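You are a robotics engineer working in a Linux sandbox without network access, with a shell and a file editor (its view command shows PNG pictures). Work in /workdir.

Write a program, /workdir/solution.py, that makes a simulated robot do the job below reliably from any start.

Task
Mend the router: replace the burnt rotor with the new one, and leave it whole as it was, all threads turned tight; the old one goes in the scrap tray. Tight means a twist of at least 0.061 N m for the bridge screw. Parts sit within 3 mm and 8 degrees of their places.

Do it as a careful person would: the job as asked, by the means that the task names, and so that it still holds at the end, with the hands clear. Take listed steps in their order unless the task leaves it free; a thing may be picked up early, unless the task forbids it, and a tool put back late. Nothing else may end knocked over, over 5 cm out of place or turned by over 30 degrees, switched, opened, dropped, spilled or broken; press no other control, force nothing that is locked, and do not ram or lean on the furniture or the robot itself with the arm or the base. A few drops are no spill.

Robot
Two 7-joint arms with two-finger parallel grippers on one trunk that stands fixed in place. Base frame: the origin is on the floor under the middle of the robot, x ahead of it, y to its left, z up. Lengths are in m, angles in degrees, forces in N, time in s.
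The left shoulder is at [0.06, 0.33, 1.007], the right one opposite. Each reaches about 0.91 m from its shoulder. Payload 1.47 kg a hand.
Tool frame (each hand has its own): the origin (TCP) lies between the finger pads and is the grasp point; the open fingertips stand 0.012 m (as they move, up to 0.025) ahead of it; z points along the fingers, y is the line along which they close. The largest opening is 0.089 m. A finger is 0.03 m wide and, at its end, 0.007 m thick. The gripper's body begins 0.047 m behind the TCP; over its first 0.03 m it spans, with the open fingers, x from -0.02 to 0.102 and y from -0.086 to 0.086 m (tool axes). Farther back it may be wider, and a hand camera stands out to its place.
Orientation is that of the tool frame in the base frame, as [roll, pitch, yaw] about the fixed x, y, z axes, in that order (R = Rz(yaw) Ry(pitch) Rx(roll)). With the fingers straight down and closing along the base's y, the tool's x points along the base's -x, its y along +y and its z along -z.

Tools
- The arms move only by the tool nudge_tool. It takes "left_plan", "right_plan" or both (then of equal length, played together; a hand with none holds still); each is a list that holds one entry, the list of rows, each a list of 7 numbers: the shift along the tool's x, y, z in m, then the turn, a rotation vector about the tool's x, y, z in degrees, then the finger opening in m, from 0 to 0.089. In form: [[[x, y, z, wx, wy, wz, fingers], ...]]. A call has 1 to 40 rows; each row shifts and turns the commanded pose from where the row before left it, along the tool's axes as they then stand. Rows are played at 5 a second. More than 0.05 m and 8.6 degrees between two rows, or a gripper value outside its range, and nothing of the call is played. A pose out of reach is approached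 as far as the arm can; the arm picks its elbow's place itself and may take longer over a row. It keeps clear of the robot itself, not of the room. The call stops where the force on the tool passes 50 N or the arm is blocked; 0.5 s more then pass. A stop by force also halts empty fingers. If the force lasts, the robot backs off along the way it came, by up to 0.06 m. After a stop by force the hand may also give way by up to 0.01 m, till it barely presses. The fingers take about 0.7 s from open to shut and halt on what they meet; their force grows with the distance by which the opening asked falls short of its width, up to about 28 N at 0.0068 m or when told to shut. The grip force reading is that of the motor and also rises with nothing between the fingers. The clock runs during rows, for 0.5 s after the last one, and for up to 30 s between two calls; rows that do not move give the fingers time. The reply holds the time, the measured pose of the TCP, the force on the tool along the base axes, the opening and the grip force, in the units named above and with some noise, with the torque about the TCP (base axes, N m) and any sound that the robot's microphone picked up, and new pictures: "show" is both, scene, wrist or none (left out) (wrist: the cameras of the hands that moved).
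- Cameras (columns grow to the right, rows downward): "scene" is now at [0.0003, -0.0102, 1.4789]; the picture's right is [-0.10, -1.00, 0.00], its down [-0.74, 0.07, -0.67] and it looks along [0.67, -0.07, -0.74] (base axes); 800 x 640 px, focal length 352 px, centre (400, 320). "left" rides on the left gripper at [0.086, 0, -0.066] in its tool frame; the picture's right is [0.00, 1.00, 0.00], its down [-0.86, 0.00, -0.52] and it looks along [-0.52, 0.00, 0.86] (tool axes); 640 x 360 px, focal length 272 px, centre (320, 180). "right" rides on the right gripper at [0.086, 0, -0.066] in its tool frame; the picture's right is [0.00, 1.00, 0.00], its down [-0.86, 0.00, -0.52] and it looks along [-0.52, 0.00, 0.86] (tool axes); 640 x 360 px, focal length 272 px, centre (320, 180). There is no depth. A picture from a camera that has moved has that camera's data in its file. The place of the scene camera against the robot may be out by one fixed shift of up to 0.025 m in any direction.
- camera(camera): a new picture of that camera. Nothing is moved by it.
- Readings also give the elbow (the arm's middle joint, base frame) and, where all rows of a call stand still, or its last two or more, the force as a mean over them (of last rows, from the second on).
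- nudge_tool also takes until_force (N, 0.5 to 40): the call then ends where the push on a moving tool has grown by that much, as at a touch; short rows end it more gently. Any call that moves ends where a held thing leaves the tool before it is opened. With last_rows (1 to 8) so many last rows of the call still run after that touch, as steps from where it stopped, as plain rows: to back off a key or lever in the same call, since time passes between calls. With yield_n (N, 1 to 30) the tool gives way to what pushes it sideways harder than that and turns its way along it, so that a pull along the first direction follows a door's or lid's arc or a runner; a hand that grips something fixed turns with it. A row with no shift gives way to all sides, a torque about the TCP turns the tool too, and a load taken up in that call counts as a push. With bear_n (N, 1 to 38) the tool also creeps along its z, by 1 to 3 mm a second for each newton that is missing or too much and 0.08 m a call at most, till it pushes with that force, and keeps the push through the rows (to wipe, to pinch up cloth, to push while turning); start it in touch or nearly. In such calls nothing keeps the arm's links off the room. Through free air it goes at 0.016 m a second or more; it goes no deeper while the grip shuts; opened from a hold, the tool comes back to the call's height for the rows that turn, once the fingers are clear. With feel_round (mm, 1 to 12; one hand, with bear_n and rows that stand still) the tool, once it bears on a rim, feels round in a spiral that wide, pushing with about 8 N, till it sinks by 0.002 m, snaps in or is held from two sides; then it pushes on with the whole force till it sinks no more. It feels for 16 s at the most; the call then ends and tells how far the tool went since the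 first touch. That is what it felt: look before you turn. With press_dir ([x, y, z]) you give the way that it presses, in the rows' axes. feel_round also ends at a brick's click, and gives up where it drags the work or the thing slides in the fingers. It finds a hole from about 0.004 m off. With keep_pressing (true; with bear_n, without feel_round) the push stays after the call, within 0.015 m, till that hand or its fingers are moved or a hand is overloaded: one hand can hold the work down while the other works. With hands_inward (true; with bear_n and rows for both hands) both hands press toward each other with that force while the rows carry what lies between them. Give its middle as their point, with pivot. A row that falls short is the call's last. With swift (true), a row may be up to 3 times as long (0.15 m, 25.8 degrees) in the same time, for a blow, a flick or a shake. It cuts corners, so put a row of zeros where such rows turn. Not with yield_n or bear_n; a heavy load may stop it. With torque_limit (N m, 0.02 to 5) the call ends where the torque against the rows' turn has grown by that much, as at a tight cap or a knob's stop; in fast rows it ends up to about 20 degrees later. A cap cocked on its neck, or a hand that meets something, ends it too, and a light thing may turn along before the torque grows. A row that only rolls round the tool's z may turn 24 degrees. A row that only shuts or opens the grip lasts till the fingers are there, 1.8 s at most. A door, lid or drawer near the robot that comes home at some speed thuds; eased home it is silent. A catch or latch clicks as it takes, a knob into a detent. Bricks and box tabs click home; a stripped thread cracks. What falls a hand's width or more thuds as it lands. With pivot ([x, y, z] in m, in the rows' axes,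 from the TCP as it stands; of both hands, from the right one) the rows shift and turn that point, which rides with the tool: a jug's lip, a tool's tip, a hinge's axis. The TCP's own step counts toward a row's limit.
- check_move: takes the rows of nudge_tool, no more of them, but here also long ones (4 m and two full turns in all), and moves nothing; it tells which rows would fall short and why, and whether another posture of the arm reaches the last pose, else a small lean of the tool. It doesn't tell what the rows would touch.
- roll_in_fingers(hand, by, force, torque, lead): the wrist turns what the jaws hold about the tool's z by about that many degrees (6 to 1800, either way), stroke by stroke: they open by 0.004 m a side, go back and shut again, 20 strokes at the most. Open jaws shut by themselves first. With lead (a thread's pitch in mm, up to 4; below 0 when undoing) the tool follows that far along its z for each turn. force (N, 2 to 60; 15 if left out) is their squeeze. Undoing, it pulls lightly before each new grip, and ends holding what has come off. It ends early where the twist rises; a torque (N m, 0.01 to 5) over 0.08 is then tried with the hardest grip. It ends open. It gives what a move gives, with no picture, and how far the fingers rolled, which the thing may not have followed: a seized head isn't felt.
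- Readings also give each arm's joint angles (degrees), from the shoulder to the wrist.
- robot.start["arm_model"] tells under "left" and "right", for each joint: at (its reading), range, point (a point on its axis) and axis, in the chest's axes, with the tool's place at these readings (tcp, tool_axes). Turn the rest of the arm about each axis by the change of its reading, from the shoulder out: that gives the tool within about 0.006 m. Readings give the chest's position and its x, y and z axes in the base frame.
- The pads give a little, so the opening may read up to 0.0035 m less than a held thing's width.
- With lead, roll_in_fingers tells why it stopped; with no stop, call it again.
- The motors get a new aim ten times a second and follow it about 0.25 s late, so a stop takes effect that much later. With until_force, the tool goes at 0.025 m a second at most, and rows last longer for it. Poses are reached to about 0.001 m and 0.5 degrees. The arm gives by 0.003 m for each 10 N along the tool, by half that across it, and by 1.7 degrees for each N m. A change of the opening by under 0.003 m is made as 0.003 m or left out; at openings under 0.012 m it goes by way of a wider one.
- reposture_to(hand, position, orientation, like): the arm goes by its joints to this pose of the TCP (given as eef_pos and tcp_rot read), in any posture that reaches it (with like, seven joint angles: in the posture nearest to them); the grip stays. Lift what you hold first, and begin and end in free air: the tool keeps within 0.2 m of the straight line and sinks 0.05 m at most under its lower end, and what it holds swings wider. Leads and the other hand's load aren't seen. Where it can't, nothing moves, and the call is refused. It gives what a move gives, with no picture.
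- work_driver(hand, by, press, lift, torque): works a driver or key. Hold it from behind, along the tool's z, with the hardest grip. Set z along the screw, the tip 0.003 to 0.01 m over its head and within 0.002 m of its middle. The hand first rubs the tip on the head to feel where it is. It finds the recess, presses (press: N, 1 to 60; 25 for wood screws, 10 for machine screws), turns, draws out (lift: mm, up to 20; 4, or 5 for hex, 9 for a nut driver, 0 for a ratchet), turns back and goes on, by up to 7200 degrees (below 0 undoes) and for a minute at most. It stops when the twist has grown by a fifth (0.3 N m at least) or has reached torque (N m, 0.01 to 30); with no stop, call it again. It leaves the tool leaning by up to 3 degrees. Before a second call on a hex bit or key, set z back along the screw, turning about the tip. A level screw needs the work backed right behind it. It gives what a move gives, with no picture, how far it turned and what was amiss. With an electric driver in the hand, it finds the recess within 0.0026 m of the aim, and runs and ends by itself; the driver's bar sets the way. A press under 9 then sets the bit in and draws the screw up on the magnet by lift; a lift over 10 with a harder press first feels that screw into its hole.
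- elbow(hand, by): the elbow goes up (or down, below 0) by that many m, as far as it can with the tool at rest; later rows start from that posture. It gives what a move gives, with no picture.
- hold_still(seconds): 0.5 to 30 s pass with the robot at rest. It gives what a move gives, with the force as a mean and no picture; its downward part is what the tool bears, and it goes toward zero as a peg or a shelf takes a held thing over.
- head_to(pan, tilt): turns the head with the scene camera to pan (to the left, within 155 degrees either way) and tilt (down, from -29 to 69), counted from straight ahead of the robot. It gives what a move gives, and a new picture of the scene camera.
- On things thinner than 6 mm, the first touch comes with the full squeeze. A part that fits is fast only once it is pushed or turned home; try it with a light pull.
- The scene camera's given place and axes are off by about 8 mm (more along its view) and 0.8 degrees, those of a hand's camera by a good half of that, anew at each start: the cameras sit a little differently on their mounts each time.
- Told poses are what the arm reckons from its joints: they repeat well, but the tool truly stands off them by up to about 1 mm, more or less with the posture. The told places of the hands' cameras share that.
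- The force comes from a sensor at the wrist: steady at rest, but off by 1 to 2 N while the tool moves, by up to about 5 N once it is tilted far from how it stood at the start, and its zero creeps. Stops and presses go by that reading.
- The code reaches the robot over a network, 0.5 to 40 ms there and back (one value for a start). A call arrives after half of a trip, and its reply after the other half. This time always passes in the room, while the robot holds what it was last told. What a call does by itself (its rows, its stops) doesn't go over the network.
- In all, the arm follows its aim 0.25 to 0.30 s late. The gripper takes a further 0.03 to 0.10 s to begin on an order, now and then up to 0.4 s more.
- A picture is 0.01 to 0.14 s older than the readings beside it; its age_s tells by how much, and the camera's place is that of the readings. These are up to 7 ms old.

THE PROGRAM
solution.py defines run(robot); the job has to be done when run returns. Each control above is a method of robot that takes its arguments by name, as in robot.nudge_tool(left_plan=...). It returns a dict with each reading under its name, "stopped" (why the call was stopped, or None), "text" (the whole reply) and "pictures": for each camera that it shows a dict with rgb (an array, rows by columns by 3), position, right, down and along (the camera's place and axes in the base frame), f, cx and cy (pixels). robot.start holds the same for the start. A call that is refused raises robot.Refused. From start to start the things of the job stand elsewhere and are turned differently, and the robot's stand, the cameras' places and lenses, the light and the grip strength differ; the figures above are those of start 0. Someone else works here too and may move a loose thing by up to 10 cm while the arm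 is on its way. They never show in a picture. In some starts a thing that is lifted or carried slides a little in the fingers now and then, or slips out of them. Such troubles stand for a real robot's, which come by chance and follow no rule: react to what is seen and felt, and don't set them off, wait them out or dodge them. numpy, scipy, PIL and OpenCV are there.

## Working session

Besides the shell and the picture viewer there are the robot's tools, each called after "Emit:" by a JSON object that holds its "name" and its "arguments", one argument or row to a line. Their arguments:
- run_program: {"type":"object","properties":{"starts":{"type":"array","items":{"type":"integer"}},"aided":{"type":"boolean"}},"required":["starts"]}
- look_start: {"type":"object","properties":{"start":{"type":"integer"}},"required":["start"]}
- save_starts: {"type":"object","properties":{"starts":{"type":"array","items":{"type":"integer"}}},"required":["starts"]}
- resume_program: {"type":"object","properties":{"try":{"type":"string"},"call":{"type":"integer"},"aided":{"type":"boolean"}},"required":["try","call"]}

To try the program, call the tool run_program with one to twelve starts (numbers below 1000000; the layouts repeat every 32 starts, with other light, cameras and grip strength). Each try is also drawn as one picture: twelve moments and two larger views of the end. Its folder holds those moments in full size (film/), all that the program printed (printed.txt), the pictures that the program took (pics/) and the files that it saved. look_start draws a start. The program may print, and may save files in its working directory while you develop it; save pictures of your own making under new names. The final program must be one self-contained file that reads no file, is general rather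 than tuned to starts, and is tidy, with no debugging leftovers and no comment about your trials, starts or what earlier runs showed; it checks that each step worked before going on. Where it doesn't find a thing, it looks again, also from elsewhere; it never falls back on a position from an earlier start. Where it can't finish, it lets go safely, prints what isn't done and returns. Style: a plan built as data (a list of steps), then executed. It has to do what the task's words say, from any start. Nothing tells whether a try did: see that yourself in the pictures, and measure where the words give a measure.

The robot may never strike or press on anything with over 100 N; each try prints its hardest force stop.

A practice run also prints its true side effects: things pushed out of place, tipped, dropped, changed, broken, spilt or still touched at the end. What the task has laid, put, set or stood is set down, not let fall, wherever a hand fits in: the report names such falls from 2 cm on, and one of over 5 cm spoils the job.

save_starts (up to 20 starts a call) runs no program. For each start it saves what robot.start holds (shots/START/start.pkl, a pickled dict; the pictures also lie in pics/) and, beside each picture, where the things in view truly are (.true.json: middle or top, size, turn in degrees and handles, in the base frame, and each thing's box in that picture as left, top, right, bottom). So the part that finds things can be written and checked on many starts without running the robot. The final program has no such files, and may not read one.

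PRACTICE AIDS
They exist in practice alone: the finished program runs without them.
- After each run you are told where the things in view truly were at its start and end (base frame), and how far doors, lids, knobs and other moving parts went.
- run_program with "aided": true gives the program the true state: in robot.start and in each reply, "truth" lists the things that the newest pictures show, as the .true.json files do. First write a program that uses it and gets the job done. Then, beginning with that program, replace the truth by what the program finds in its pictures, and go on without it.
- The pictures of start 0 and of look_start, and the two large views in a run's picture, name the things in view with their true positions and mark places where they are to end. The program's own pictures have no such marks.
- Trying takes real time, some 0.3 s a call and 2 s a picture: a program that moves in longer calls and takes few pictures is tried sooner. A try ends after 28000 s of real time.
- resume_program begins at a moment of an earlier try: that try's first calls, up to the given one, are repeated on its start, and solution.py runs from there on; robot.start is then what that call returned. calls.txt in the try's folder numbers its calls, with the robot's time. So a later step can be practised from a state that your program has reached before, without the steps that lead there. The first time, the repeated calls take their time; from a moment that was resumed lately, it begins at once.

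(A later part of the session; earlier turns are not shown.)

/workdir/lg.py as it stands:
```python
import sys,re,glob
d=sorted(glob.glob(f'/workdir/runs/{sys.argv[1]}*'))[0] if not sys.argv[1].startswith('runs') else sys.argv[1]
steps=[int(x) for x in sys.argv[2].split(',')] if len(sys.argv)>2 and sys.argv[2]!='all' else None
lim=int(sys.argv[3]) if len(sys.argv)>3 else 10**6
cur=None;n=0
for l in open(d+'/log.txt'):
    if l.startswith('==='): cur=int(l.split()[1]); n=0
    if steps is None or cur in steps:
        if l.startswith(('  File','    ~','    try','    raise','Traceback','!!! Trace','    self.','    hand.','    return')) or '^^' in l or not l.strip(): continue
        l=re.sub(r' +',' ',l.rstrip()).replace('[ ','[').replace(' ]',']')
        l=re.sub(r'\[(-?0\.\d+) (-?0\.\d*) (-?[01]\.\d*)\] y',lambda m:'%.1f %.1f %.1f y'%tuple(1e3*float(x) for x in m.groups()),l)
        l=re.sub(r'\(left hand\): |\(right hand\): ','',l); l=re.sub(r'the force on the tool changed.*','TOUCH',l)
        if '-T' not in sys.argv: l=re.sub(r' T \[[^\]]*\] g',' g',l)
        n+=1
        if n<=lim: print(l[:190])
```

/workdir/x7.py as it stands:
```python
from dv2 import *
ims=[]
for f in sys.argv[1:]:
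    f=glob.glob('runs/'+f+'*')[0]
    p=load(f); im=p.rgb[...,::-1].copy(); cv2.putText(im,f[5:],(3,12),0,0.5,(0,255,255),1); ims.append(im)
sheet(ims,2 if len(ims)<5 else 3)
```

```bash
cd /workdir; python lg.py 041_start18 9 200 | grep -v -e 'support locate' -e picture -e 'bridge screw' | cut -c1-170 | sed -n 12,58p
```

```text
 T new rotor [(0.536, 0.064, 0.914, 91.0, 0)]
 INJECTED DROP
 148 475.6 pick_up._dev_lift l n10 536.3 65.1 961.3 y99 l0 e [-0.4 0.3 0.] F [-0.2 -0.1 0.2] g 0.0
 T new rotor [(0.456, 0.022, 0.757, -99.0, 90)]
 T bearing bridge [(0.41, 0.003, 0.751, -70.0, 0)]
 T router cap [(0.409, 0.156, 0.778, -141.0, 0)]
!!! Trouble('the new rotor has slipped from the fingers')
 149 477.0 back_off.fingers l n4 536.3 65.1 961.3 y99 l0 e [-0.4 0.3 0.] F [0. -0.1 0.2] g 0.0
 150 478.5 let_go.fingers l n4 536.3 65.1 961.3 y99 l0 e [-0.4 0.3 0.] F [-0.1 -0.1 0.2] g 0.0081
 151 481.1 back_off.feel l n10 536.8 65.0 1001.9 y99 l0 e [0.1 0.2 0.6] F [-0.1 -0.3 0.3] g 0.0081
=== 9 put the new rotor in (call 151, t 481)
 152 485.1 look_round.move l n17 457.2 51.2 954.4 y10 l25 e [-0.6 0.3 0.1] F [0.2 0. 0.2] g 0.0081 E[0.08 0.31 1.3]
 154 489.1 look_round.move l n17 536.2 65.3 954.1 y100 l0 e [-0.3 0.5 -0.2] F [-0.1 -0.1 0.4] g 0.0081 E[0.16 0.26 1.28]
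 156 492.5 look_round.move l n14 536.1 64.9 954.3 y190 l0 e [-0.4 0.1 0.] F [-0.1 -0.3 0.5] g 0.0081
 158 496.3 look_round.move l n16 524.2 133.6 954.3 y280 l20 e [-0.2 -0.1 0.] F [-0.4 -0.6 -0.6] g 0.0081 E[0.12 0.31 1.3]
 find new rotor None 2.5s
 find new rotor ('[515.59 13.24 756.30 | 64.74 -75.93 -75.93]', 'support 0.45') 8.4s
 160 513.6 travel.move l n23 410.9 30.3 949.7 y171 l-60 e [-0.3 0.3 -0.3] F [-0.3 -0.2 -0.6] g 0.0429 E[0.06 0.36 1.3]
 161 515.4 pick_up.move l n6 411.0 30.4 824.4 y171 l-60 e [-0.2 0.4 -0.4] F [-0.2 0.1 -0.8] g 0.0429
 162 518.9 grasp.feel l n20 411.2 29.4 786.7 y171 l-60 e [0. -0.6 19.9] F [-0.3 -0.3 -0.1] g 0.0429 15 TOUCH
 T new rotor [(0.456, 0.021, 0.757, -99.0, 90)]
 T bearing bridge [(0.41, 0.002, 0.751, -69.0, 0)]
!!! Trouble('the fingers met something on their way round the new rotor')
 163 521.5 back_off.feel l n10 411.3 30.3 826.3 y171 l-60 e [0.1 0.3 -0.4] F [-0.5 -0.3 -0.6] g 0.0429
 T new rotor [(0.455, 0.019, 0.757, -99.0, 90)]
 T bearing bridge [(0.41, 0.0, 0.751, -67.0, 0)]
=== 9 put the new rotor in (call 163, t 522)
 164 528.0 look_round.move l n29 436.1 -0.7 953.9 y10 l25 e [-0.7 -0.1 -0.4] F [0.4 0.1 0.3] g 0.0429 E[0.21 0.38 1.26]
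 166 532.0 look_round.move l n17 515.8 13.6 954.3 y100 l0 e [0.2 0.4 0.] F [0.5 -0.3 0.1] g 0.0429 E[0.25 0.35 1.23]
 168 535.4 look_round.move l n14 515.8 12.7 954.2 y190 l0 e [0.2 -0.5 -0.1] F [0.2 0. 0.2] g 0.0429
 170 539.2 look_round.move l n16 503.6 81.9 953.9 y280 l20 e [0.2 -0.3 -0.4] F [-0.4 -0.7 -0.7] g 0.0429 E[0.11 0.32 1.3]
 find new rotor None 2.6s
 find new rotor ('[515.12 10.38 756.30 | 64.78 -75.88 -75.88]', 'support 0.46') 9.3s
 172 557.4 travel.move l n21 410.7 27.5 949.5 y171 l-60 e [-0. 0.5 -0.5] F [-0.2 -0.3 -0.4] g 0.0429 E[-0.11 0.18 1.2]
 173 559.1 pick_up.move l n6 411.2 26.5 824.6 y171 l-60 e [0.5 -0.5 -0.2] F [-0.2 0. -0.4] g 0.0429
 174 562.8 grasp.feel l n20 411.6 26.8 786.9 y171 l-60 e [0.9 -0.2 20.1] F [-0.3 -0.4 0.1] g 0.0429 16 TOUCH
!!! Trouble('the fingers met something on their way round the new rotor')
 175 565.4 back_off.feel l n10 410.8 27.0 826.9 y171 l-60 e [0.1 0. -0.] F [-0.3 -0.2 -0.6] g 0.0429
=== 9 put the new rotor in (call 175, t 565)
 176 571.7 look_round.move l n29 436.4 -4.1 953.8 y10 l25 e [0.1 -0.6 -0.5] F [0.1 -0.2 -0.1] g 0.0429 E[0.09 0.12 1.22]
 178 575.1 look_round.move l n17 486.1 6.1 954.1 y100 l0 e [-29. -4.3 -0.2] F [0.3 0. 0.6] g 0.0429 E[0.27 0.14 1.1]
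 179 575.9 look_round.move l n7 488.0 8.2 952.8 y100 l0 e [-27.1 -2.2 -1.5] F [0.4 0.1 0.6] g 0.0429
!!! Trouble('the left hand fell short of its goal')
 180 577.4 back_off.feel l n10 486.0 9.5 960.0 y71 l8 e [-2. 1.3 -32.8] F [0.1 0.1 0.5] g 0.0429
=== 9 put the new rotor in (call 180, t 577)
 181 580.6 look_round.move l n13 434.1 -2.8 921.5 y10 l25 e [-2.2 0.7 -32.8] F [0.2 0.1 0.4] g 0.0429
 182 581.8 look_round.move l n3 437.1 -3.5 954.4 y10 l25 e [0.8 0. 0.1] F [0.2 0. 0.3] g 0.0429
```

```bash
cd /workdir; cat tw.py | head -20; ls runs | sed 's/_start.*//' | uniq -c | tr '\n' ' '; for r in 041_start5 041_start6 041_start15 039_start4; do echo $r; python lg.py $r 14,15 400 | grep -e TWIST -e === | tr '\n' ' ' | sed 's/ TWIST//g' | cut -c1-900; echo; done
```

```text
import re,glob,sys
for f in sorted(glob.glob(f'runs/{sys.argv[1]}*/log.txt')):
  line='';D='';print(f)
  for l in open(f):
    m=re.match(r' *(\d+) +([\d.]+) (\S+) +r n\d+ +\[([^\]]*)\] y(-?\d+) l(-?\d+).* F \[([^\]]*)\].* g ([\d.]+) *(\w*)',l)
    if l.startswith('===') and ('tighten' in l or 'driver back' in l): print(line); line=''; print(l.strip())
    elif m and m[3].startswith('peck.move') and ' n2 ' in l: line+=' P%.1f'%(1e3*float(m[4].split()[2])%100)
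    elif m and m[3].startswith('stroke'): line+=' |%.1f'%(1e3*float(m[4].split()[2])%100)+(' '+m[9] if m[9] else '')
    elif 'TWIST' in l: line+=' '+'/'.join('%d'%(1e3*float(x)) for x in l.split()[1].split('/'))
    elif 'MISSED' in l and line: line+='(%.1f,%.1f)'%tuple(float(x) for x in l.split('[')[1].split()[:2])
    elif 'T hex' in l and line:
        d=re.search(r', (\d+)\)',l)[1]
        if d!=D and int(d)>1: line+=' tilt'+d
        D=d
  print(line)
      1 003       1 004       1 005       1 006       1 007       1 008       1 009       1 010       1 011       1 012       1 013       1 014       1 015       1 016       1 017       1 018       1 019       6 020       3 021       4 022       4 023       4 024       1 025       8 026       1 027       1 028       1 029       1 030       1 031       1 032       1 033       1 034       1 035      12 036       1 037       4 038       8 039       1 040      10 041 041_start5
=== 14 tighten the first screw (call 284, t 926)  0.026  0.040  0.193 === 15 tighten the second screw (call 323, t 1014)  0.009  0.013  0.018  0.012  0.015  0.025  0.218 

041_start6
=== 14 tighten the first screw (call 278, t 952)  0.006  0.004  0.007  -0.009  -0.004  -0.003  0.010  0.143  0.208 === 15 tighten the second screw (call 309, t 1030)  0.002  0.005  -0.004  0.009  0.014  0.014  0.143  0.182 

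041_start15
=== 14 tighten the first screw (call 264, t 903)  -0.003  0.004  -0.007  -0.005  0.001  -0.004  -0.001  0.045  0.173 === 15 tighten the second screw (call 294, t 979)  0.000  0.004  -0.002  -0.015  0.004  0.000  0.024  0.191 

039_start4
=== 14 tighten the first screw (call 238, t 852)  0.027  0.024  0.014  0.030  0.032  0.200 === 15 tighten the second screw (call 262, t 920)  0.049  0.218 
```

```bash
cd /workdir; python lg.py 041_start5 12 40 -T | cut -c1-190; grep -l -i 'roll_in_fingers' runs/*/solution.py | head; ls old
```

```text
=== 12 run the first screw in (call 237, t 663)
 238 664.4 reach_screw.move l n2 548.0 -5.2 926.8 y99 l-0 e [-0.3 0.3 -0.] F [-0.4 0.3 0.] T [-0.05 -0.07 0.01] g 0.0413
 239 666.0 reach_screw.move l n5 543.2 26.8 903.6 y99 l0 e [-0. 0. 0.5] F [-0.3 0.4 0.1] T [-0.07 -0.05 0.02] g 0.0
 240 669.9 head_gap.feel l n23 543.2 26.2 893.9 y99 l0 e [-0. -0.6 6.8] F [-0.4 0.5 1.1] T [-0.05 -0.07 0.01] g 0.0 17 TOUCH
 GAP 4.10
 241 670.9 reach_screw.move l n2 543.1 26.7 903.1 y99 l0 e [-0.1 -0.1 0.] F [-0.4 0.3 0.] T [-0.05 -0.06 0.01] g 0.0
 242 672.4 reach_screw.move l n4 543.1 26.7 903.1 y99 l0 e [-0.1 -0.1 0.] F [-0.4 0.4 0.1] T [-0.07 -0.06 0.01] g 0.016
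 243 678.9 straddle.feel l n35 543.2 27.1 884.7 y99 l0 e [-0. 0.3 5.6] F [-0.4 0.5 0.6] T [-0.07 -0.03 0.01] g 0.016 30 TOUCH
 T bearing bridge [(0.548, -0.005, 0.858, -82.0, 0)]
 244 679.9 straddle.move l n2 543.3 27.0 884.8 y99 l0 e [0.1 0.2 -0.4] F [-0.3 0.5 0.2] T [-0.06 -0.02 0.01] g 0.0163
 T bearing bridge [(0.549, -0.006, 0.858, -82.0, 0)]
 245 681.8 straddle.fingers l n4 543.3 26.9 885.7 y99 l0 e [0.1 0.1 0.5] F [-1.4 0.1 0.2] T [-0.07 0.01 -0.01] g 0.008
 T bearing bridge [(0.549, -0.005, 0.858, -81.0, 0)]
 T bridge screw [(0.545, 0.017, 0.859, 171.0, 0), (0.552, -0.029, 0.859, 148.0, 0)]
 246 683.4 straddle.fingers l n4 543.2 27.1 885.3 y99 l0 e [-0. 0.3 0.1] F [-0.3 0.3 0.3] T [-0.05 -0.05 0.01] g 0.0131
 T bearing bridge [(0.549, -0.006, 0.858, -81.0, 0)]
 247 685.0 twirl.move l n5 538.1 25.0 886.9 y129 l0 e [-0.4 0.3 0.5] F [-0.3 0.4 0.] T [-0.07 -0.05 0.01] g 0.0131
 T new rotor [(0.549, -0.006, 0.81, -94.0, 1)]
 248 694.7 run_screw_in.twirl l n40 538.1 25.2 886.8 y129 l0 e [-0.4 0.5 0.4] F [-0.4 0.4 0.] T [-0.07 -0.07 0.02] g 0.0128
 T bridge screw [(0.545, 0.017, 0.859, -71.0, 0), (0.552, -0.029, 0.859, 148.0, 0)]
 249 704.9 run_screw_in.twirl l n40 538.4 24.7 886.8 y129 l0 e [-0.1 0. 0.4] F [-0.5 0.4 -0.1] T [-0.06 -0.07 0.01] g 0.0128
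 T bridge screw [(0.545, 0.017, 0.858, 49.0, 0), (0.552, -0.029, 0.859, 148.0, 0)]
 250 715.0 run_screw_in.twirl l n40 538.1 25.1 886.4 y129 l0 e [-0.4 0.4 0.] F [-0.3 0.5 -0.1] T [-0.08 -0.04 0.03] g 0.0128
 T bridge screw [(0.545, 0.017, 0.858, 169.0, 0), (0.552, -0.029, 0.859, 148.0, 0)]
 251 725.2 run_screw_in.twirl l n40 538.9 24.7 886.4 y129 l0 e [0.4 0. 0.] F [-0.1 0.4 -0.2] T [-0.08 -0.03 0.02] g 0.0128
 T bridge screw [(0.545, 0.017, 0.857, -73.0, 0), (0.552, -0.029, 0.859, 148.0, 0)]
 252 736.0 run_screw_in.twirl l n40 538.4 24.6 886.8 y129 l0 e [-0.1 -0.1 0.4] F [-0.2 0.5 -0.2] T [-0.08 -0.04 0.02] g 0.0128
 T new rotor [(0.548, -0.006, 0.81, -94.0, 1)]
 T bridge screw [(0.545, 0.017, 0.857, 47.0, 0), (0.552, -0.029, 0.859, 148.0, 0)]
 253 746.1 run_screw_in.twirl l n40 538.7 25.1 886.5 y129 l0 e [0.2 0.4 0.1] F [-0.2 0.6 -0.5] T [-0.09 -0.03 0.03] g 0.0136
 T bridge screw [(0.545, 0.017, 0.856, 160.0, 0), (0.552, -0.029, 0.859, 148.0, 0)]
 254 756.5 run_screw_in.twirl l n40 538.6 25.0 886.8 y129 l0 e [0.1 0.3 0.4] F [-0.2 0.3 -0.1] T [-0.06 -0.04 0.02] g 0.0136
 T bridge screw [(0.545, 0.017, 0.855, -81.0, 0), (0.552, -0.029, 0.859, 148.0, 0)]
 255 766.6 run_screw_in.twirl l n40 538.4 24.8 886.5 y129 l0 e [-0.1 0.1 0.1] F [-0.4 0.3 -0.2] T [-0.05 -0.05 0.02] g 0.0136
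 T bearing bridge [(0.549, -0.005, 0.858, -81.0, 0)]
 T bridge screw [(0.545, 0.017, 0.855, 39.0, 0), (0.552, -0.029, 0.859, 148.0, 0)]
 256 777.0 run_screw_in.twirl l n40 538.6 24.9 886.4 y129 l0 e [0.1 0.2 0.] F [-0.3 0.3 -0.1] T [-0.06 -0.05 0.02] g 0.0125
 T bridge screw [(0.545, 0.017, 0.854, 160.0, 0), (0.552, -0.029, 0.859, 148.0, 0)]
 257 782.1 run_screw_in.twirl l n20 538.5 24.9 886.7 y129 l0 e [0. 0.2 0.3] F [-0.1 -0.2 0.] T [0.01 -0.02 0.02] g 0.0131
 T bridge screw [(0.545, 0.017, 0.854, 143.0, 0), (0.552, -0.029, 0.859, 148.0, 0)]
runs/004_start8/solution.py
runs/007_start8/solution.py
e1.py
e10.py
e11.py
e12.py
e13.py
e14.py
e2.py
e3.py
e4.py
e5.py
e6.py
e7.py
e8.py
e9.py
src_036
src_038
```

```bash
cd /workdir; for r in 004_start8 005_start8 006_start8 007_start8 008_start8; do echo "== $r"; grep -v '^ *$' runs/$r/printed.txt | cut -c1-260 | tail -14; done 2>/dev/null | head -90
```

```text
== 004_start8
right_torque: [-0.02, -0.01, 0.01]
right_opening: 0.0661
right_grip_force: 19.8
right_joint angles: [46.9, 39.9, -8.6, 74.4, 5.7, 66.1, -89.1]
right_elbow: [0.221, -0.169, 1.199]
chest position: [0.0, 0.0001, 1.007]
chest axes: [[1.0, 0.0, 0.0001], [0.0, 1.0, 0.0], [-0.0001, 0.0, 1.0]]
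head pan, tilt: [4.9, 50.6]
heard: pop
fingers rolled: -98.0
strokes: 3
stopped: it has come off its thread and is still held
['stopped', 'text', 'time_s', 'left_eef_pos', 'left_tcp_rot', 'left_force', 'left_torque', 'left_opening', 'left_grip_force', 'left_joint angles', 'left_elbow', 'right_eef_pos', 'right_tcp_rot', 'right_force', 'right_torque', 'right_opening', 'right_grip_force
[{'name': 'new rotor', 'centre': [0.658, 0.302, 0.8], 'size': [0.035, 0.035, 0.12], 'yaw': 69.0, 'tilt': 0, 'foot_top_z': [0.74, 0.86]}, {'name': 'router cap', 'centre': [0.549, 0.094, 0.857], 'size': [0.066, 0.066, 0.076], 'yaw': -51.0, 'tilt': 0, 'foot_top_z
== 005_start8
right go [0.5488 0.0945 0.8939] -> [0.5487 0.0939 0.893 ] err [-0.  -0.  -0.2] F [-0.2 -0.2 -0.6] T [ 0.03 -0.04 -0.01] open 0.0661 19.4 J [ 46.9  39.4  -8.6  73.7   5.5  67.4 -88.8] None
{'name': 'router cap', 'centre': [0.549, 0.094, 0.866], 'size': [0.066, 0.066, 0.076], 'yaw': -51.0, 'tilt': 0, 'foot_top_z': [0.828, 0.905]}
{'name': 'router cap', 'centre': [0.549, 0.094, 0.866], 'size': [0.066, 0.066, 0.076], 'yaw': -51.0, 'tilt': 0, 'foot_top_z': [0.828, 0.905]}
== 006_start8
right go [0.5481 0.0849 0.9586] -> [0.5485 0.0868 0.9597] err [-0.1  0.2 -0.3] F [-0.5 -0.1 -0.7] T [ 0.07 -0.04 -0.04] open 0.0889 0.1 J [ 36.3  25.8  -4.2  89.3  32.7  57.6 -82.1] None
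right go [0.5547 0.0577 0.9111] -> [0.5554 0.0573 0.9107] err [ 0.1 -0.3 -0.2] F [-0.5 -0.4 -0.4] T [ 0.1  -0.06 -0.04] open 0.0889 0.0 J [ 33.2  26.7  -3.3  95.6  35.9  52.4 -89.5] None
right go [0.5554 0.0573 0.96  ] -> [0.5552 0.0574 0.9602] err [0. 0. 0.] F [-0.5 -0.5 -0.7] T [ 0.12 -0.06 -0.05] open 0.0889 0.0 J [ 33.   23.7  -3.7  92.2  33.3  58.  -85.5] None
right go [0.5552 0.0574 0.9602] -> [0.5552 0.058  0.9593] err [0.2 0.2 0.2] F [ 0.3  0.4 -0.4] T [-0.04  0.04  0.  ] open 0.0889 0.1 J [ 51.   34.  -18.9  72.8  10.6  75.  -17.8] None
right go [0.5436 0.0875 0.9224] -> [0.5438 0.087  0.9232] err [-0.2 -0.1  0.2] F [-0.3 -0.1  0.2] T [ 0.02 -0.05 -0.01] open 0.0889 0.1 J [ 52.5  36.9 -17.4  73.9  11.2  70.7 -15.5] None
right go [0.5438 0.087  0.96  ] -> [0.5431 0.0869 0.9592] err [0. 0. 0.] F [-0.2  0.   0.1] T [ 0.02 -0.01  0.  ] open 0.0889 0.2 J [ 51.9  36.1 -17.2  69.2  10.6  76.1 -14.9] None
right go [0.5431 0.0869 0.9592] -> [0.5434 0.0875 0.9599] err [-0.  -0.2 -0. ] F [ 0.1 -0.2  0.2] T [0.04 0.02 0.  ] open 0.0889 0.0 J [ 55.7  36.9 -23.1  69.1  13.9  76.5  24.6] None
right go [0.5407 0.0927 0.9224] -> [0.5406 0.0921 0.9229] err [ 0.  -0.1 -0. ] F [ 0.  -0.4  0.2] T [ 0.06  0.   -0.01] open 0.0889 0.0 J [ 58.   38.4 -24.9  73.4  15.9  71.5  23.8] None
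right go [0.5406 0.0921 0.96  ] -> [0.5409 0.093  0.958 ] err [0. 0. 0.] F [-0.4  0.   0. ] T [ 0.01 -0.05  0.  ] open 0.0889 0.2 J [ 57.1  37.7 -24.7  68.5  15.1  76.8  24.6] None
right go [0.5409 0.093  0.958 ] -> [0.5409 0.0925 0.9589] err [-0.  -0.2  0. ] F [-0.4 -0.1  0. ] T [ 0.02 -0.05 -0.01] open 0.0889 0.1 J [ 70.8  45.4 -50.9  66.8  33.9  82.3 174.8] None
right go [0.5563 0.0982 0.9224] -> [0.5562 0.098  0.9231] err [-0.  -0.2  0.1] F [-0.5  0.   0. ] T [ 0.01 -0.1  -0.01] open 0.0889 0.1 J [ 68.   49.7 -48.7  64.9  35.6  79.7 174.2] None
right go [0.5562 0.098  0.96  ] -> [0.5563 0.098  0.9602] err [-0.1  0.2 -0.1] F [ 0.5  0.1 -0.5] T [ 0.    0.05 -0.02] open 0.0889 0.0 J [ 66.4  48.4 -48.8  59.9  34.3  84.5 175.6] None
right go [0.549 0.094 0.93 ] -> [0.5512 0.0961 0.941 ] err [-0.1  0.2  7.8] F [ 0.1 -0.1 -0.3] T [0.01 0.01 0.  ] open 0.0889 0.2 J [  75.8   81.3 -108.7   62.3   90.7  110.3  175.4] None
[{'name': 'new rotor', 'centre': [0.658, 0.302, 0.8], 'size': [0.035, 0.035, 0.12], 'yaw': 69.0, 'tilt': 0, 'foot_top_z': [0.74, 0.86]}, {'name': 'router cap', 'centre': [0.548, 0.094, 0.857], 'size': [0.066, 0.066, 0.076], 'yaw': -48.0, 'tilt': 0, 'foot_top_z
== 007_start8
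right go [0.5475 0.0826 0.9599] -> [0.5482 0.0836 0.9594] err [ 0.   0.1 -0.3] F [-0.7 -0.6 -0.6] T [ 0.09 -0.09 -0.06] open 0.0889 0.0 J [ 40.5  25.6  -9.7  89.8  35.6  58.4 -84.1] None
right go [0.5548 0.0572 0.9011] -> [0.5552 0.0571 0.9018] err [ 0.  -0.1  0. ] F [-0.8 -0.2 -1.2] T [ 0.1  -0.09 -0.06] open 0.0889 0.2 J [ 37.4  27.7  -8.4  95.7  38.8  52.7 -91.6] None
right go [0.5552 0.0571 0.96  ] -> [0.5553 0.0571 0.9593] err [ 0.   0.1 -0.1] F [-0.7 -0.3 -1.1] T [ 0.1  -0.09 -0.05] open 0.0889 0.1 J [ 37.3  24.1  -8.9  91.9  35.3  59.  -86.7] None
right go [0.5553 0.0571 0.9593] -> [0.5555 0.058  0.9598] err [ 0.1 -0.1 -0. ] F [-0.1  0.6 -0.4] T [-0.07 -0.02 -0.02] open 0.0889 0.0 J [ 54.3  34.6 -24.   72.9  13.8  75.2 -19.4] None
right go [0.5402 0.0836 0.9138] -> [0.5398 0.0824 0.9141] err [-0.  -0.   0.2] F [-0.1 -0.3  0. ] T [ 0.06 -0.03 -0.01] open 0.0889 0.0 J [ 56.4  36.6 -22.5  77.1  14.1  69.  -17.3] None
right go [0.5398 0.0824 0.96  ] -> [0.5399 0.0829 0.959 ] err [0. 0. 0.] F [-0.2 -0.1 -0.6] T [ 0.01 -0.02  0.01] open 0.0889 0.0 J [ 55.6  35.3 -22.3  71.6  13.1  75.5 -16.4] None
right go [0.5399 0.0829 0.959 ] -> [0.5402 0.0826 0.9602] err [-0.3  0.2 -0.4] F [-0.3 -0.1 -0.3] T [ 0.02 -0.05 -0.01] open 0.0889 0.0 J [ 60.4  36.9 -30.5  71.   18.6  76.7  22.2] None
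right go [0.5355 0.0919 0.9138] -> [0.5354 0.0917 0.9136] err [0.2 0.2 0.2] F [-0.5  0.   0.1] T [ 0.   -0.08 -0.01] open 0.0889 0.1 J [ 61.4  38.9 -29.1  75.3  18.8  70.7  22.2] None
right go [0.5354 0.0917 0.96  ] -> [0.535  0.0918 0.9591] err [0. 0. 0.] F [-0.3  0.2 -0.3] T [-0.03 -0.04 -0.01] open 0.0889 0.1 J [ 60.4  37.5 -29.1  69.8  17.5  77.2  23.3] None
right go [0.535  0.0918 0.9591] -> [0.5342 0.0909 0.9592] err [ -4.2 -12.  -19.8] F [-0.4 -0.2  0.5] T [ 0.03 -0.09  0.  ] open 0.0889 0.1 J [ 45.4  62.3 -19.9  21.5  17.  110.    8.3] None
right go [0.561  0.1083 0.9201] -> [0.5344 0.09   0.959 ] err [ -4.1 -12.  -19.9] F [-0.7  0.1  0.3] T [-0.01 -0.1   0.  ] open 0.0889 0.1 J [ 44.5  64.  -19.3  18.1  16.9 111.4   8.8] None
right go [0.5344 0.09   0.96  ] -> [0.534  0.0901 0.9597] err [-0.1 -0.   0.1] F [-0.4 -0.1  0.1] T [ 0.02 -0.06 -0.01] open 0.0889 0.1 J [ 44.7  63.5 -19.5  18.9  16.9 111.1   8.7] None
right go [0.549 0.094 0.93 ] -> [0.5493 0.0944 0.9291] err [-0.2 -0.1  0.3] F [-0.7  0.7 -0.1] T [-0.09 -0.12 -0.01] open 0.0889 0.0 J [ 46.1  38.4  -8.2  69.2   5.5  72.9 -61.2] None
[{'name': 'new rotor', 'centre': [0.658, 0.302, 0.8], 'size': [0.035, 0.035, 0.12], 'yaw': 69.0, 'tilt': 0, 'foot_top_z': [0.74, 0.86]}, {'name': 'brush ring', 'centre': [0.549, 0.094, 0.835], 'size': [0.057, 0.058, 0.022], 'yaw': -81.0, 'tilt': 0, 'foot_top_z
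== 008_start8
left_joint angles: [69.9, 29.4, -50.5, 106.7, 26.6, 57.0, -51.9]
left_elbow: [0.1568, 0.1821, 1.246]
right_eef_pos: [0.3499, -0.3497, 1.0995]
right_tcp_rot: [180.0, 0.0, -180.0]
right_force: [-0.4, 0.2, 0.0]
right_torque: [-0.02, -0.05, 0.0]
right_opening: 0.0889
right_grip_force: 0.0
right_joint angles: [44.0, -44.3, -29.5, 125.8, -20.2, 94.2, -159.6]
right_elbow: [-0.0462, -0.468, 1.249]
left joints allow a turn about the tool's z of: [130.0, -250.0]
chest position: [0.0001, 0.0001, 1.007]
chest axes: [[1.0, 0.0, 0.0], [0.0, 1.0, 0.0], [0.0, 0.0, 1.0]]
head pan, tilt: [4.9, 50.6]
```

```bash
cd /workdir; for f in old/e{6,7,8,9,10,11,12,13,14}.py; do echo "## $f: $(grep -c . $f) lines: $(grep -i -e 'torque' -e twist $f | head -2 | cut -c1-160 | tr '\n' '|')"; done; for r in 012 013 014 015 016 017; do echo "== $r"; grep -i -e twist -e torq runs/${r}_*/printed.txt | head -8 | cut -c1-200; done
```

```text
## old/e6.py: 9 lines:         L.go(None,down(a+10),astep=2,torque_limit=lim,tag=f'lim{lim}'); print('    ',tr(st,'router cap'))|        L.go(None,down(a),astep=2,torque_limit=lim,tag=f'back{lim}'); print('    ',tr(st,'router cap'))|
## old/e7.py: 24 lines: 
## old/e8.py: 17 lines: 
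## old/e9.py: 13 lines:             st['last']=robot.hold_still(seconds=0.5); T.append(R.get('torque')); F.append(R.get('force'))|
## old/e10.py: 22 lines: 
## old/e11.py: 35 lines: 
## old/e12.py: 26 lines: 
## old/e13.py: 20 lines: 
## old/e14.py: 28 lines:             st['last']=robot.hold_still(seconds=0.5); T.append(L.get('torque')); F.append(L.get('force'))|
== 012
== 013
== 014
== 015
== 016
== 017
```

```bash
cd /workdir; cat old/e14.py | cut -c1-220; grep -l 'hold_still' runs/*/solution.py | head; 
```

```text
def run(robot):
    L,R,st=setup(robot)
    c=np.array([0.5487,0.094,0])
    def mean(n=4):
        T=[];F=[]
        for i in range(n):
            st['last']=robot.hold_still(seconds=0.5); T.append(L.get('torque')); F.append(L.get('force'))
        F=np.mean(F,0);T=np.mean(T,0); r=L.pos-s; 
        return np.round(F,1),round(T[2]+r[0]*F[1]-r[1]*F[0],3)
    for sg in (-1,1):
        s=c+Rot.from_euler('z',9,degrees=True).apply([0,0.023*sg,0])
        def pose(a,z,off=0.010*sg):
            Rr=down(99+a); return s+[0,0,z]-Rr.apply([off,0,0]),Rr
        L.go(*pose(30,0.91),g=0.014,still=2); L.fine(*pose(30,0.91))
        z=0.8857
        L.go(*pose(30,z),step=0.003); print(mean())
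        L.quiet=True
        if sg<0:
            L.go(g=0,still=3)
            for a in range(25,-35,-5):
                L.go(*pose(a,z)); print(a,mean(),L.get('opening'),tr(st,'bridge screw')[-1])
            L.go(g=0.013,still=2); L.go(*pose(0,z)); L.go(*pose(30,z))
        for n in (12,12,7,7,3,3,3,3):
            way=[(*pose(30,z),0)]+[(*pose(30-60*(i+1)/n,z),0) for i in range(n)]
            L.play(path(L,way),swift=True); print(n,L.get('opening'),L.get('force'),[t[1] for t in tr(st,'bridge screw')])
            way=[(*pose(-30,z),0.013)]+[(*pose(a,z),0.013) for a in (-10,10,30,30)]
            L.play(path(L,way),swift=True)
        L.go(L.p+[0,0,0.025])
runs/007_start8/solution.py
runs/008_start8/solution.py
runs/013_start8/solution.py
runs/014_start8/solution.py
runs/019_start8/solution.py
runs/027_start3/solution.py
runs/028_start0/solution.py
runs/029_start0/solution.py
runs/030_start0/solution.py
runs/031_start0/solution.py
```

```bash
cd /workdir; grep -v '^ *$' runs/019_start8/printed.txt | cut -c1-170 | head -60; tail -25 runs/027_start3/solution.py | cut -c1-200 | head -5; grep -n -B3 -A22 'hold_still' runs/027_start3/solution.py | cut -c1-170 | head -70
```

```text
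 l [0.5581 0.063  0.9082] e [-0.5 -0.5 -1.8] [0.2 0.4 0.1] F [-0.2  0.1 -0.1] T [-0.01 -0.02 -0.01] g 0.0141 0.0 J7 -32.1  
fine l [0.559  0.0642 0.9102] e [-0.1  0.2 -1.6] [-0.   0.2  0.2] F [-0.2  0.   0.1] T [ 0.01 -0.03  0.  ] g 0.0141 0.1 J7 -32.3  
fine l [0.558  0.0634 0.9103] e [-0.7  0.1 -1.3] [-0.3  0.   0.3] F [-0.1 -0.1  0.1] T [ 0.04 -0.01 -0.01] g 0.0141 0.2 J7 -32.2  
 l [0.5579 0.0641 0.8849] e [-0.7  0.6 -0.8] [0.2 0.3 0.1] F [-0.8  1.3  2.3] T [0.05 0.   0.01] g 0.0141 0.1 J7 -32.7  
(array([-0.8,  1.3,  2.6]), np.float64(0.011))
25 (array([-0.7, -0.2,  2.9]), np.float64(0.016)) 0.0072 ([0.552, 0.071, 0.854], -84.0, 0)
20 (array([-0.4,  0.3,  3.2]), np.float64(0.028)) 0.0072 ([0.552, 0.071, 0.854], -88.0, 0)
15 (array([ 1.1, -0.8,  2.6]), np.float64(0.027)) 0.0072 ([0.552, 0.071, 0.854], -91.0, 0)
10 (array([ 0. , -0.3,  4.2]), np.float64(0.042)) 0.0076 ([0.552, 0.071, 0.854], -94.0, 0)
5 (array([ 0.8, -0.1,  3.9]), np.float64(0.045)) 0.0076 ([0.552, 0.071, 0.854], -94.0, 0)
0 (array([-0.2,  0.1,  4.1]), np.float64(0.033)) 0.008 ([0.552, 0.071, 0.854], -95.0, 0)
-5 (array([0.8, 0.2, 3.1]), np.float64(0.022)) 0.008 ([0.552, 0.071, 0.854], -95.0, 0)
-10 (array([ 1.3, -0.2,  2.9]), np.float64(0.004)) 0.008 ([0.552, 0.071, 0.854], -95.0, 0)
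-15 (array([ 1.5, -0. ,  2.8]), np.float64(-0.006)) 0.0084 ([0.552, 0.071, 0.854], -95.0, 0)
-20 (array([2. , 0.1, 2.6]), np.float64(-0.014)) 0.008 ([0.552, 0.071, 0.854], -95.0, 0)
-25 (array([1.6, 0.5, 2.8]), np.float64(-0.013)) 0.008 ([0.552, 0.071, 0.854], -95.0, 0)
-30 (array([2.8, 0. , 2.3]), np.float64(-0.02)) 0.008 ([0.552, 0.071, 0.854], -94.0, 0)
12 0.008 [2.5 0.2 2.2] [-81.0, -95.0]
12 0.008 [ 2.4 -0.4  2.5] [-81.0, -95.0]
7 0.008 [ 2.4 -0.7  1.9] [-81.0, -96.0]
7 0.008 [ 2.  -1.1  2.3] [-81.0, -96.0]
3 0.008 [ 2.2 -0.1  2.7] [-81.0, -96.0]
3 0.008 [2.6 0.2 2.4] [-81.0, -96.0]
3 0.008 [ 2.5 -0.1  3.1] [-81.0, -97.0]
3 0.008 [ 2.6 -0.1  2.7] [-81.0, -97.0]
(array([ 0.5, -1.3,  2.4]), np.float64(-0.008))
12 0.008 [1.2 1.2 3.3] [-94.0, -97.0]
12 0.008 [2.2 0.2 2.7] [-95.0, -97.0]
7 0.008 [1.4 0.6 3.1] [-95.0, -97.0]
7 0.008 [1.8 0.1 3.1] [-96.0, -97.0]
3 0.008 [1.9 0.  3.3] [-96.0, -97.0]
3 0.008 [ 2.4 -0.7  2.7] [-96.0, -97.0]
3 0.008 [1.2 0.3 3.3] [-97.0, -97.0]
3 0.008 [ 2.4 -0.1  2.9] [-97.0, -96.0]
    for s,d in st.pop('_hands').items(): getattr(job,s).__dict__.update(d)
    job.overview[:]=[Picture(dict(rgb=cv2.imdecode(np.frombuffer(b,np.uint8),1),position=T[:3,3],right=T[:3,0],down=T[:3,1],along=T[:3,2],f=f,cx=m[0]+.5,cy=m[1]+.5),job.left.mount,sc) for b,T,f,m,sc i
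    _D.calls=st.pop('_calls'); job.__dict__.update(st)
def _wrap(number,name,step):
    def wrapped(job,*a):
500-
501-    def pause(self):
502-        """Holds still for a moment and returns the torque."""
503:        self.reply = self.robot.hold_still(seconds=0.5)
504-        return self.read('torque')
505-
506-    def look(self, screens=()):
507-        shot = self.robot.camera(camera=self.side)['pictures'][self.side]
508-        return Picture(shot, self.mount, [(finger_shape(self.read('opening')), self.tool), *screens])
509-
510-
511-# ---------------------------------------------------------------- the job
512-
513-BENCH = 0.74
514-SURVEY = [pose((0.42, 0.22, 1.08), 9, 15), pose((0.42, -0.08, 1.08), 9, 15)]
515-FINGER = 0.025       # from the TCP to the tips of shut fingers
516-PLATE = 0.1203       # from the bench to the top of the bridge's plate
517-HEAD = 0.0047        # from there to the top of a screw that is home
518-SCREW_GAP = 0.013
519-SWING = 48           # how far the driver is turned to either side
520-TIGHT = 0.1          # N m
521-
522-
523-class Search:
524-    """Where a hole may lie, given where it was missed."""
525-
```

```bash
cd /workdir; python lg.py 041_start19 11 200 | grep -v -e picture -e look_round | cut -c1-170 | sed -n 14,48p; python x7.py 041_start19/p11_04{1,2,3,4}
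```

```text
 T bridge screw [(0.45, 0.054, 0.902, 153.0, 0), (0.457, 0.008, 0.902, 160.0, 0)]
 INJECTED DROP
 202 603.9 pick_up._dev_lift l n10 453.7 32.2 923.5 y99 l0 e [0.7 -0.4 0.2] F [0.5 0.4 -0.5] g 0.0 thud
 T bearing bridge [(0.453, 0.032, 0.751, -81.0, 0)]
 T bridge screw [(0.45, 0.054, 0.75, 153.0, 0), (0.486, 0.025, 0.743, 130.0, 82)]
!!! Trouble('the bridge has slipped from the fingers')
 203 605.3 back_off.fingers l n4 453.7 32.2 923.5 y99 l0 e [0.7 -0.4 0.2] F [0.5 0.4 -0.3] g 0.0
 204 606.8 let_go.fingers l n4 453.7 32.2 923.5 y99 l0 e [0.7 -0.4 0.2] F [0.4 0.3 -0.4] g 0.0081
 205 609.4 back_off.feel l n10 453.2 32.6 963.8 y99 l0 e [0.2 0. 0.5] F [0.4 0.3 -0.5] g 0.0081
=== 11 put the bridge on (call 205, t 609)
 find bridge ('[453.36 32.97 739.30 | 0.00 0.00 98.71]', 'support 0.68') 2.4s
 find bridge ('[465.75 35.20 747.64 | 62.23 -53.08 -67.94]', 'support 0.29') 7.8s
 support locate 0.68 [453.36 32.97 739.30 | 0.00 0.00 98.71]
 support locate 0.26 [465.75 35.20 747.64 | 62.23 -53.08 -67.94]
 support locate 0.06 [648.68 44.40 848.30 | 0.00 0.00 99.02]
 support locate 0.67 [453.04 32.57 739.30 | 0.00 0.00 99.10]
 support locate 0.69 [453.10 33.00 738.43 | 0.88 0.79 98.77]
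 support locate 0.24 [466.56 35.06 748.49 | 67.06 -57.24 -66.01]
 support locate 0.08 [652.55 47.92 842.80 | 7.11 8.54 99.01]
 support locate 0.69 [453.10 33.02 738.42 | 0.94 0.75 98.79]
 214 641.1 travel.move l n26 453.7 32.3 950.5 y99 l0 e [0.3 -0.7 0.5] F [0.6 0.6 -0.2] g 0.0441 E[0.12 0.28 1.29]
 216 643.0 pick_up.move l n6 453.0 33.2 810.9 y99 l0 e [-0.4 0.2 0.2] F [0.6 0.5 -0.3] g 0.0441
 218 644.2 pick_up.move l n3 452.9 33.2 807.8 y99 l0 e [-0.5 0.2 0.1] F [0.4 0.6 -0.1] g 0.0441
 219 647.7 grasp.feel l n13 453.9 32.3 771.5 y99 l0 e [0.5 -0.7 2.2] F [0.2 0.6 0.9] g 0.0441 13 TOUCH
 T bridge screw [(0.45, 0.054, 0.75, 153.0, 0), (0.487, 0.025, 0.743, 130.0, 83)]
!!! Trouble('the fingers met something on their way round the bridge')
 220 650.3 back_off.feel l n10 453.3 33.2 811.8 y99 l0 e [-0.1 0.2 0.3] F [0.5 0.4 -0.4] g 0.0441
 T bridge screw [(0.45, 0.054, 0.75, 153.0, 0), (0.487, 0.025, 0.743, 130.0, 82)]
=== 11 put the bridge on (call 220, t 650)
 find bridge ('[453.27 33.10 739.30 | 0.00 0.00 98.67]', 'support 0.66') 2.5s
 find bridge ('[466.49 35.25 747.64 | 61.91 -53.66 -68.68]', 'support 0.27') 7.5s
 support locate 0.66 [453.27 33.10 739.30 | 0.00 0.00 98.67]
 support locate 0.26 [466.49 35.25 747.64 | 61.91 -53.66 -68.68]
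 support locate 0.08 [648.68 44.40 846.30 | 0.00 0.00 99.02]
 support locate 0.66 [453.36 32.97 739.30 | 0.00 0.00 98.71]
```

View /workdir/v/a.jpg

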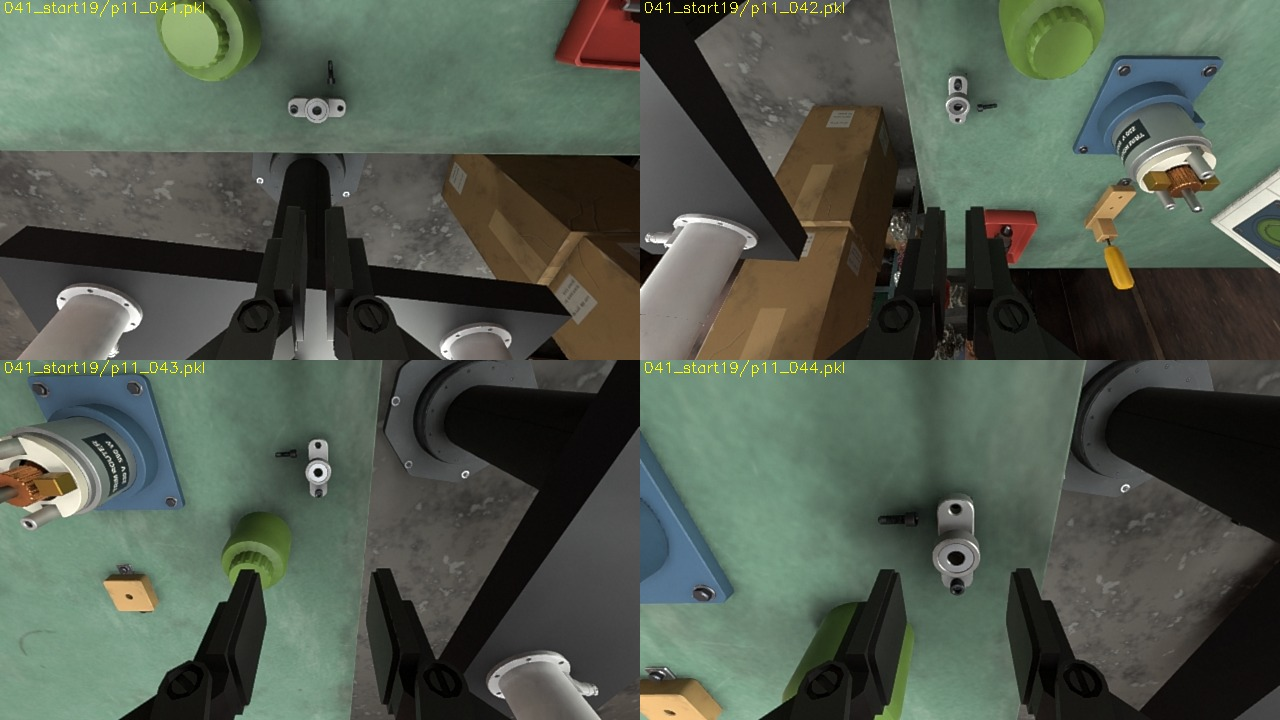

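```bash
cd /workdir; python lg.py 041_start21 7 200 | grep -v -e picture -e look_round -e 'support locate' -e 'bridge screw' | cut -c1-170 | sed -n 1,42p; grep '^===' runs/041_start21/log.txt | awk '{print $2, $(NF-2), $NF}' | tr '\n' ';'
```

```text
=== 7 set the brush ring aside (call 104, t 370)
 105 372.6 travel.move l n11 548.3 43.2 949.5 y99 l0 e [-0. 0.1 -0.5] F [0.5 -0.1 -0.2] g 0.0763
 106 374.0 pick_up.move l n4 548.0 43.2 891.7 y99 l0 e [-0.3 0.1 0.2] F [0.3 -0.4 0.2] g 0.0763
 107 377.2 grasp.feel l n13 548.2 42.9 855.8 y99 l0 e [-0.1 -0.2 0.5] F [0.5 0. 0.1] g 0.0763
 108 379.0 grasp.fingers l n4 548.3 42.9 856.0 y99 l0 e [-0. -0.2 0.7] F [0.6 -0.3 2.5] g 0.056
 GRASP brush ring [-0.21 0.00 31.20 | 0.00 179.90 0.00] mount [-1.09 0.96 2.14 | 0.00 -0.00 -0.00]
 110 381.3 lift.feel l n17 548.6 43.2 881.6 y99 l0 e [0.3 0.1 -23.7] F [0.7 0. 1.] g 0.0079 9 the held thing left the tool; the comman
 T brush ring [(0.548, 0.044, 0.835, -81.0, 0)]
!!! Trouble('stopped in row 9 the held thing left the tool; the commanded pose is now the measured one')
 111 382.7 back_off.fingers l n4 548.7 43.1 881.6 y99 l-0 e [0.1 -0.1 0.] F [0.5 -0.4 0.1] g 0.0079
 112 384.3 let_go.fingers l n4 548.7 43.1 881.6 y99 l-0 e [0.1 -0.1 0.] F [0.4 -0.6 0.1] g 0.0157
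 113 386.9 back_off.feel l n10 548.4 43.2 922.1 y99 l-0 e [-0.2 0. 0.5] F [0.7 -0.3 -0.1] g 0.0157
=== 7 set the brush ring aside (call 113, t 387)
 find brush ring ('[757.03 209.75 740.80 | 0.00 0.00 116.89]', 'support 0.18') 4.4s
 122 413.2 travel.move l n26 548.0 42.7 950.3 y99 l0 e [-0.3 -0.4 0.3] F [0.4 -0.4 0.1] g 0.0756 E[0.18 0.24 1.27]
 123 414.6 pick_up.move l n4 549.0 43.5 891.1 y99 l0 e [0.7 0.4 -0.4] F [0.4 -0.1 0.4] g 0.0756
 124 417.8 grasp.feel l n13 548.1 43.1 855.0 y99 l0 e [-0.2 0. -0.3] F [0.2 -0.6 0.1] g 0.0756
 125 419.5 grasp.fingers l n4 548.1 43.2 855.0 y99 l0 e [-0.2 0.1 -0.3] F [0.4 -0.6 0.1] g 0.056
 GRASP brush ring [0.17 0.00 30.20 | -0.00 -180.00 -0.00] mount [-0.99 1.04 2.90 | 0.00 -0.00 -0.00]
 127 423.6 lift.feel l n17 548.4 43.5 905.6 y99 l0 e [0.1 0.4 0.3] F [0.6 -0.5 -0.3] g 0.056
 T brush ring [(0.549, 0.044, 0.886, -81.0, 0)]
 128 426.1 travel.move l n9 367.7 3.5 950.0 y99 l0 e [-0.6 0.3 -0.] F [0.5 -0.3 0.4] g 0.0259 thud 9 the held thing left the tool; the comman
 T brush ring [(0.354, -0.002, 0.761, -82.0, 0)]
!!! Trouble('stopped in row 9 the held thing left the tool; the commanded pose is now the measured one')
 129 427.4 back_off.fingers l n4 367.7 3.4 950.1 y99 l-0 e [0. -0.1 0.1] F [0.9 -0.3 0.3] g 0.0
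 T brush ring [(0.354, -0.002, 0.751, -82.0, 0)]
 130 429.0 let_go.fingers l n4 367.7 3.4 950.1 y99 l-0 e [0. -0.1 0.1] F [0.9 -0.2 0.4] g 0.0079
 131 431.6 back_off.feel l n10 367.9 3.3 990.2 y99 l-0 e [0.2 -0.2 0.2] F [0.5 -0.5 0.6] g 0.0079
=== 7 set the brush ring aside (call 131, t 432)
 find brush ring ('[353.83 -2.19 740.80 | 0.00 0.00 97.32]', 'support 0.69') 2.2s
0 0, 0);1 13, 22);2 26, 57);3 45, 94);4 59, 202);5 77, 238);6 91, 346);7 104, 370);7 113, 387);7 131, 432);8 139, 447);9 156, 496);9 170, 525);10 195, 607);11 213, 641);11 227, 666);12 252, 728);13 273, 835);14 292, 922);15 504, 1317);16 837, 1930);17 845, 1952);18 864, 2002);19 869, 2015);
```

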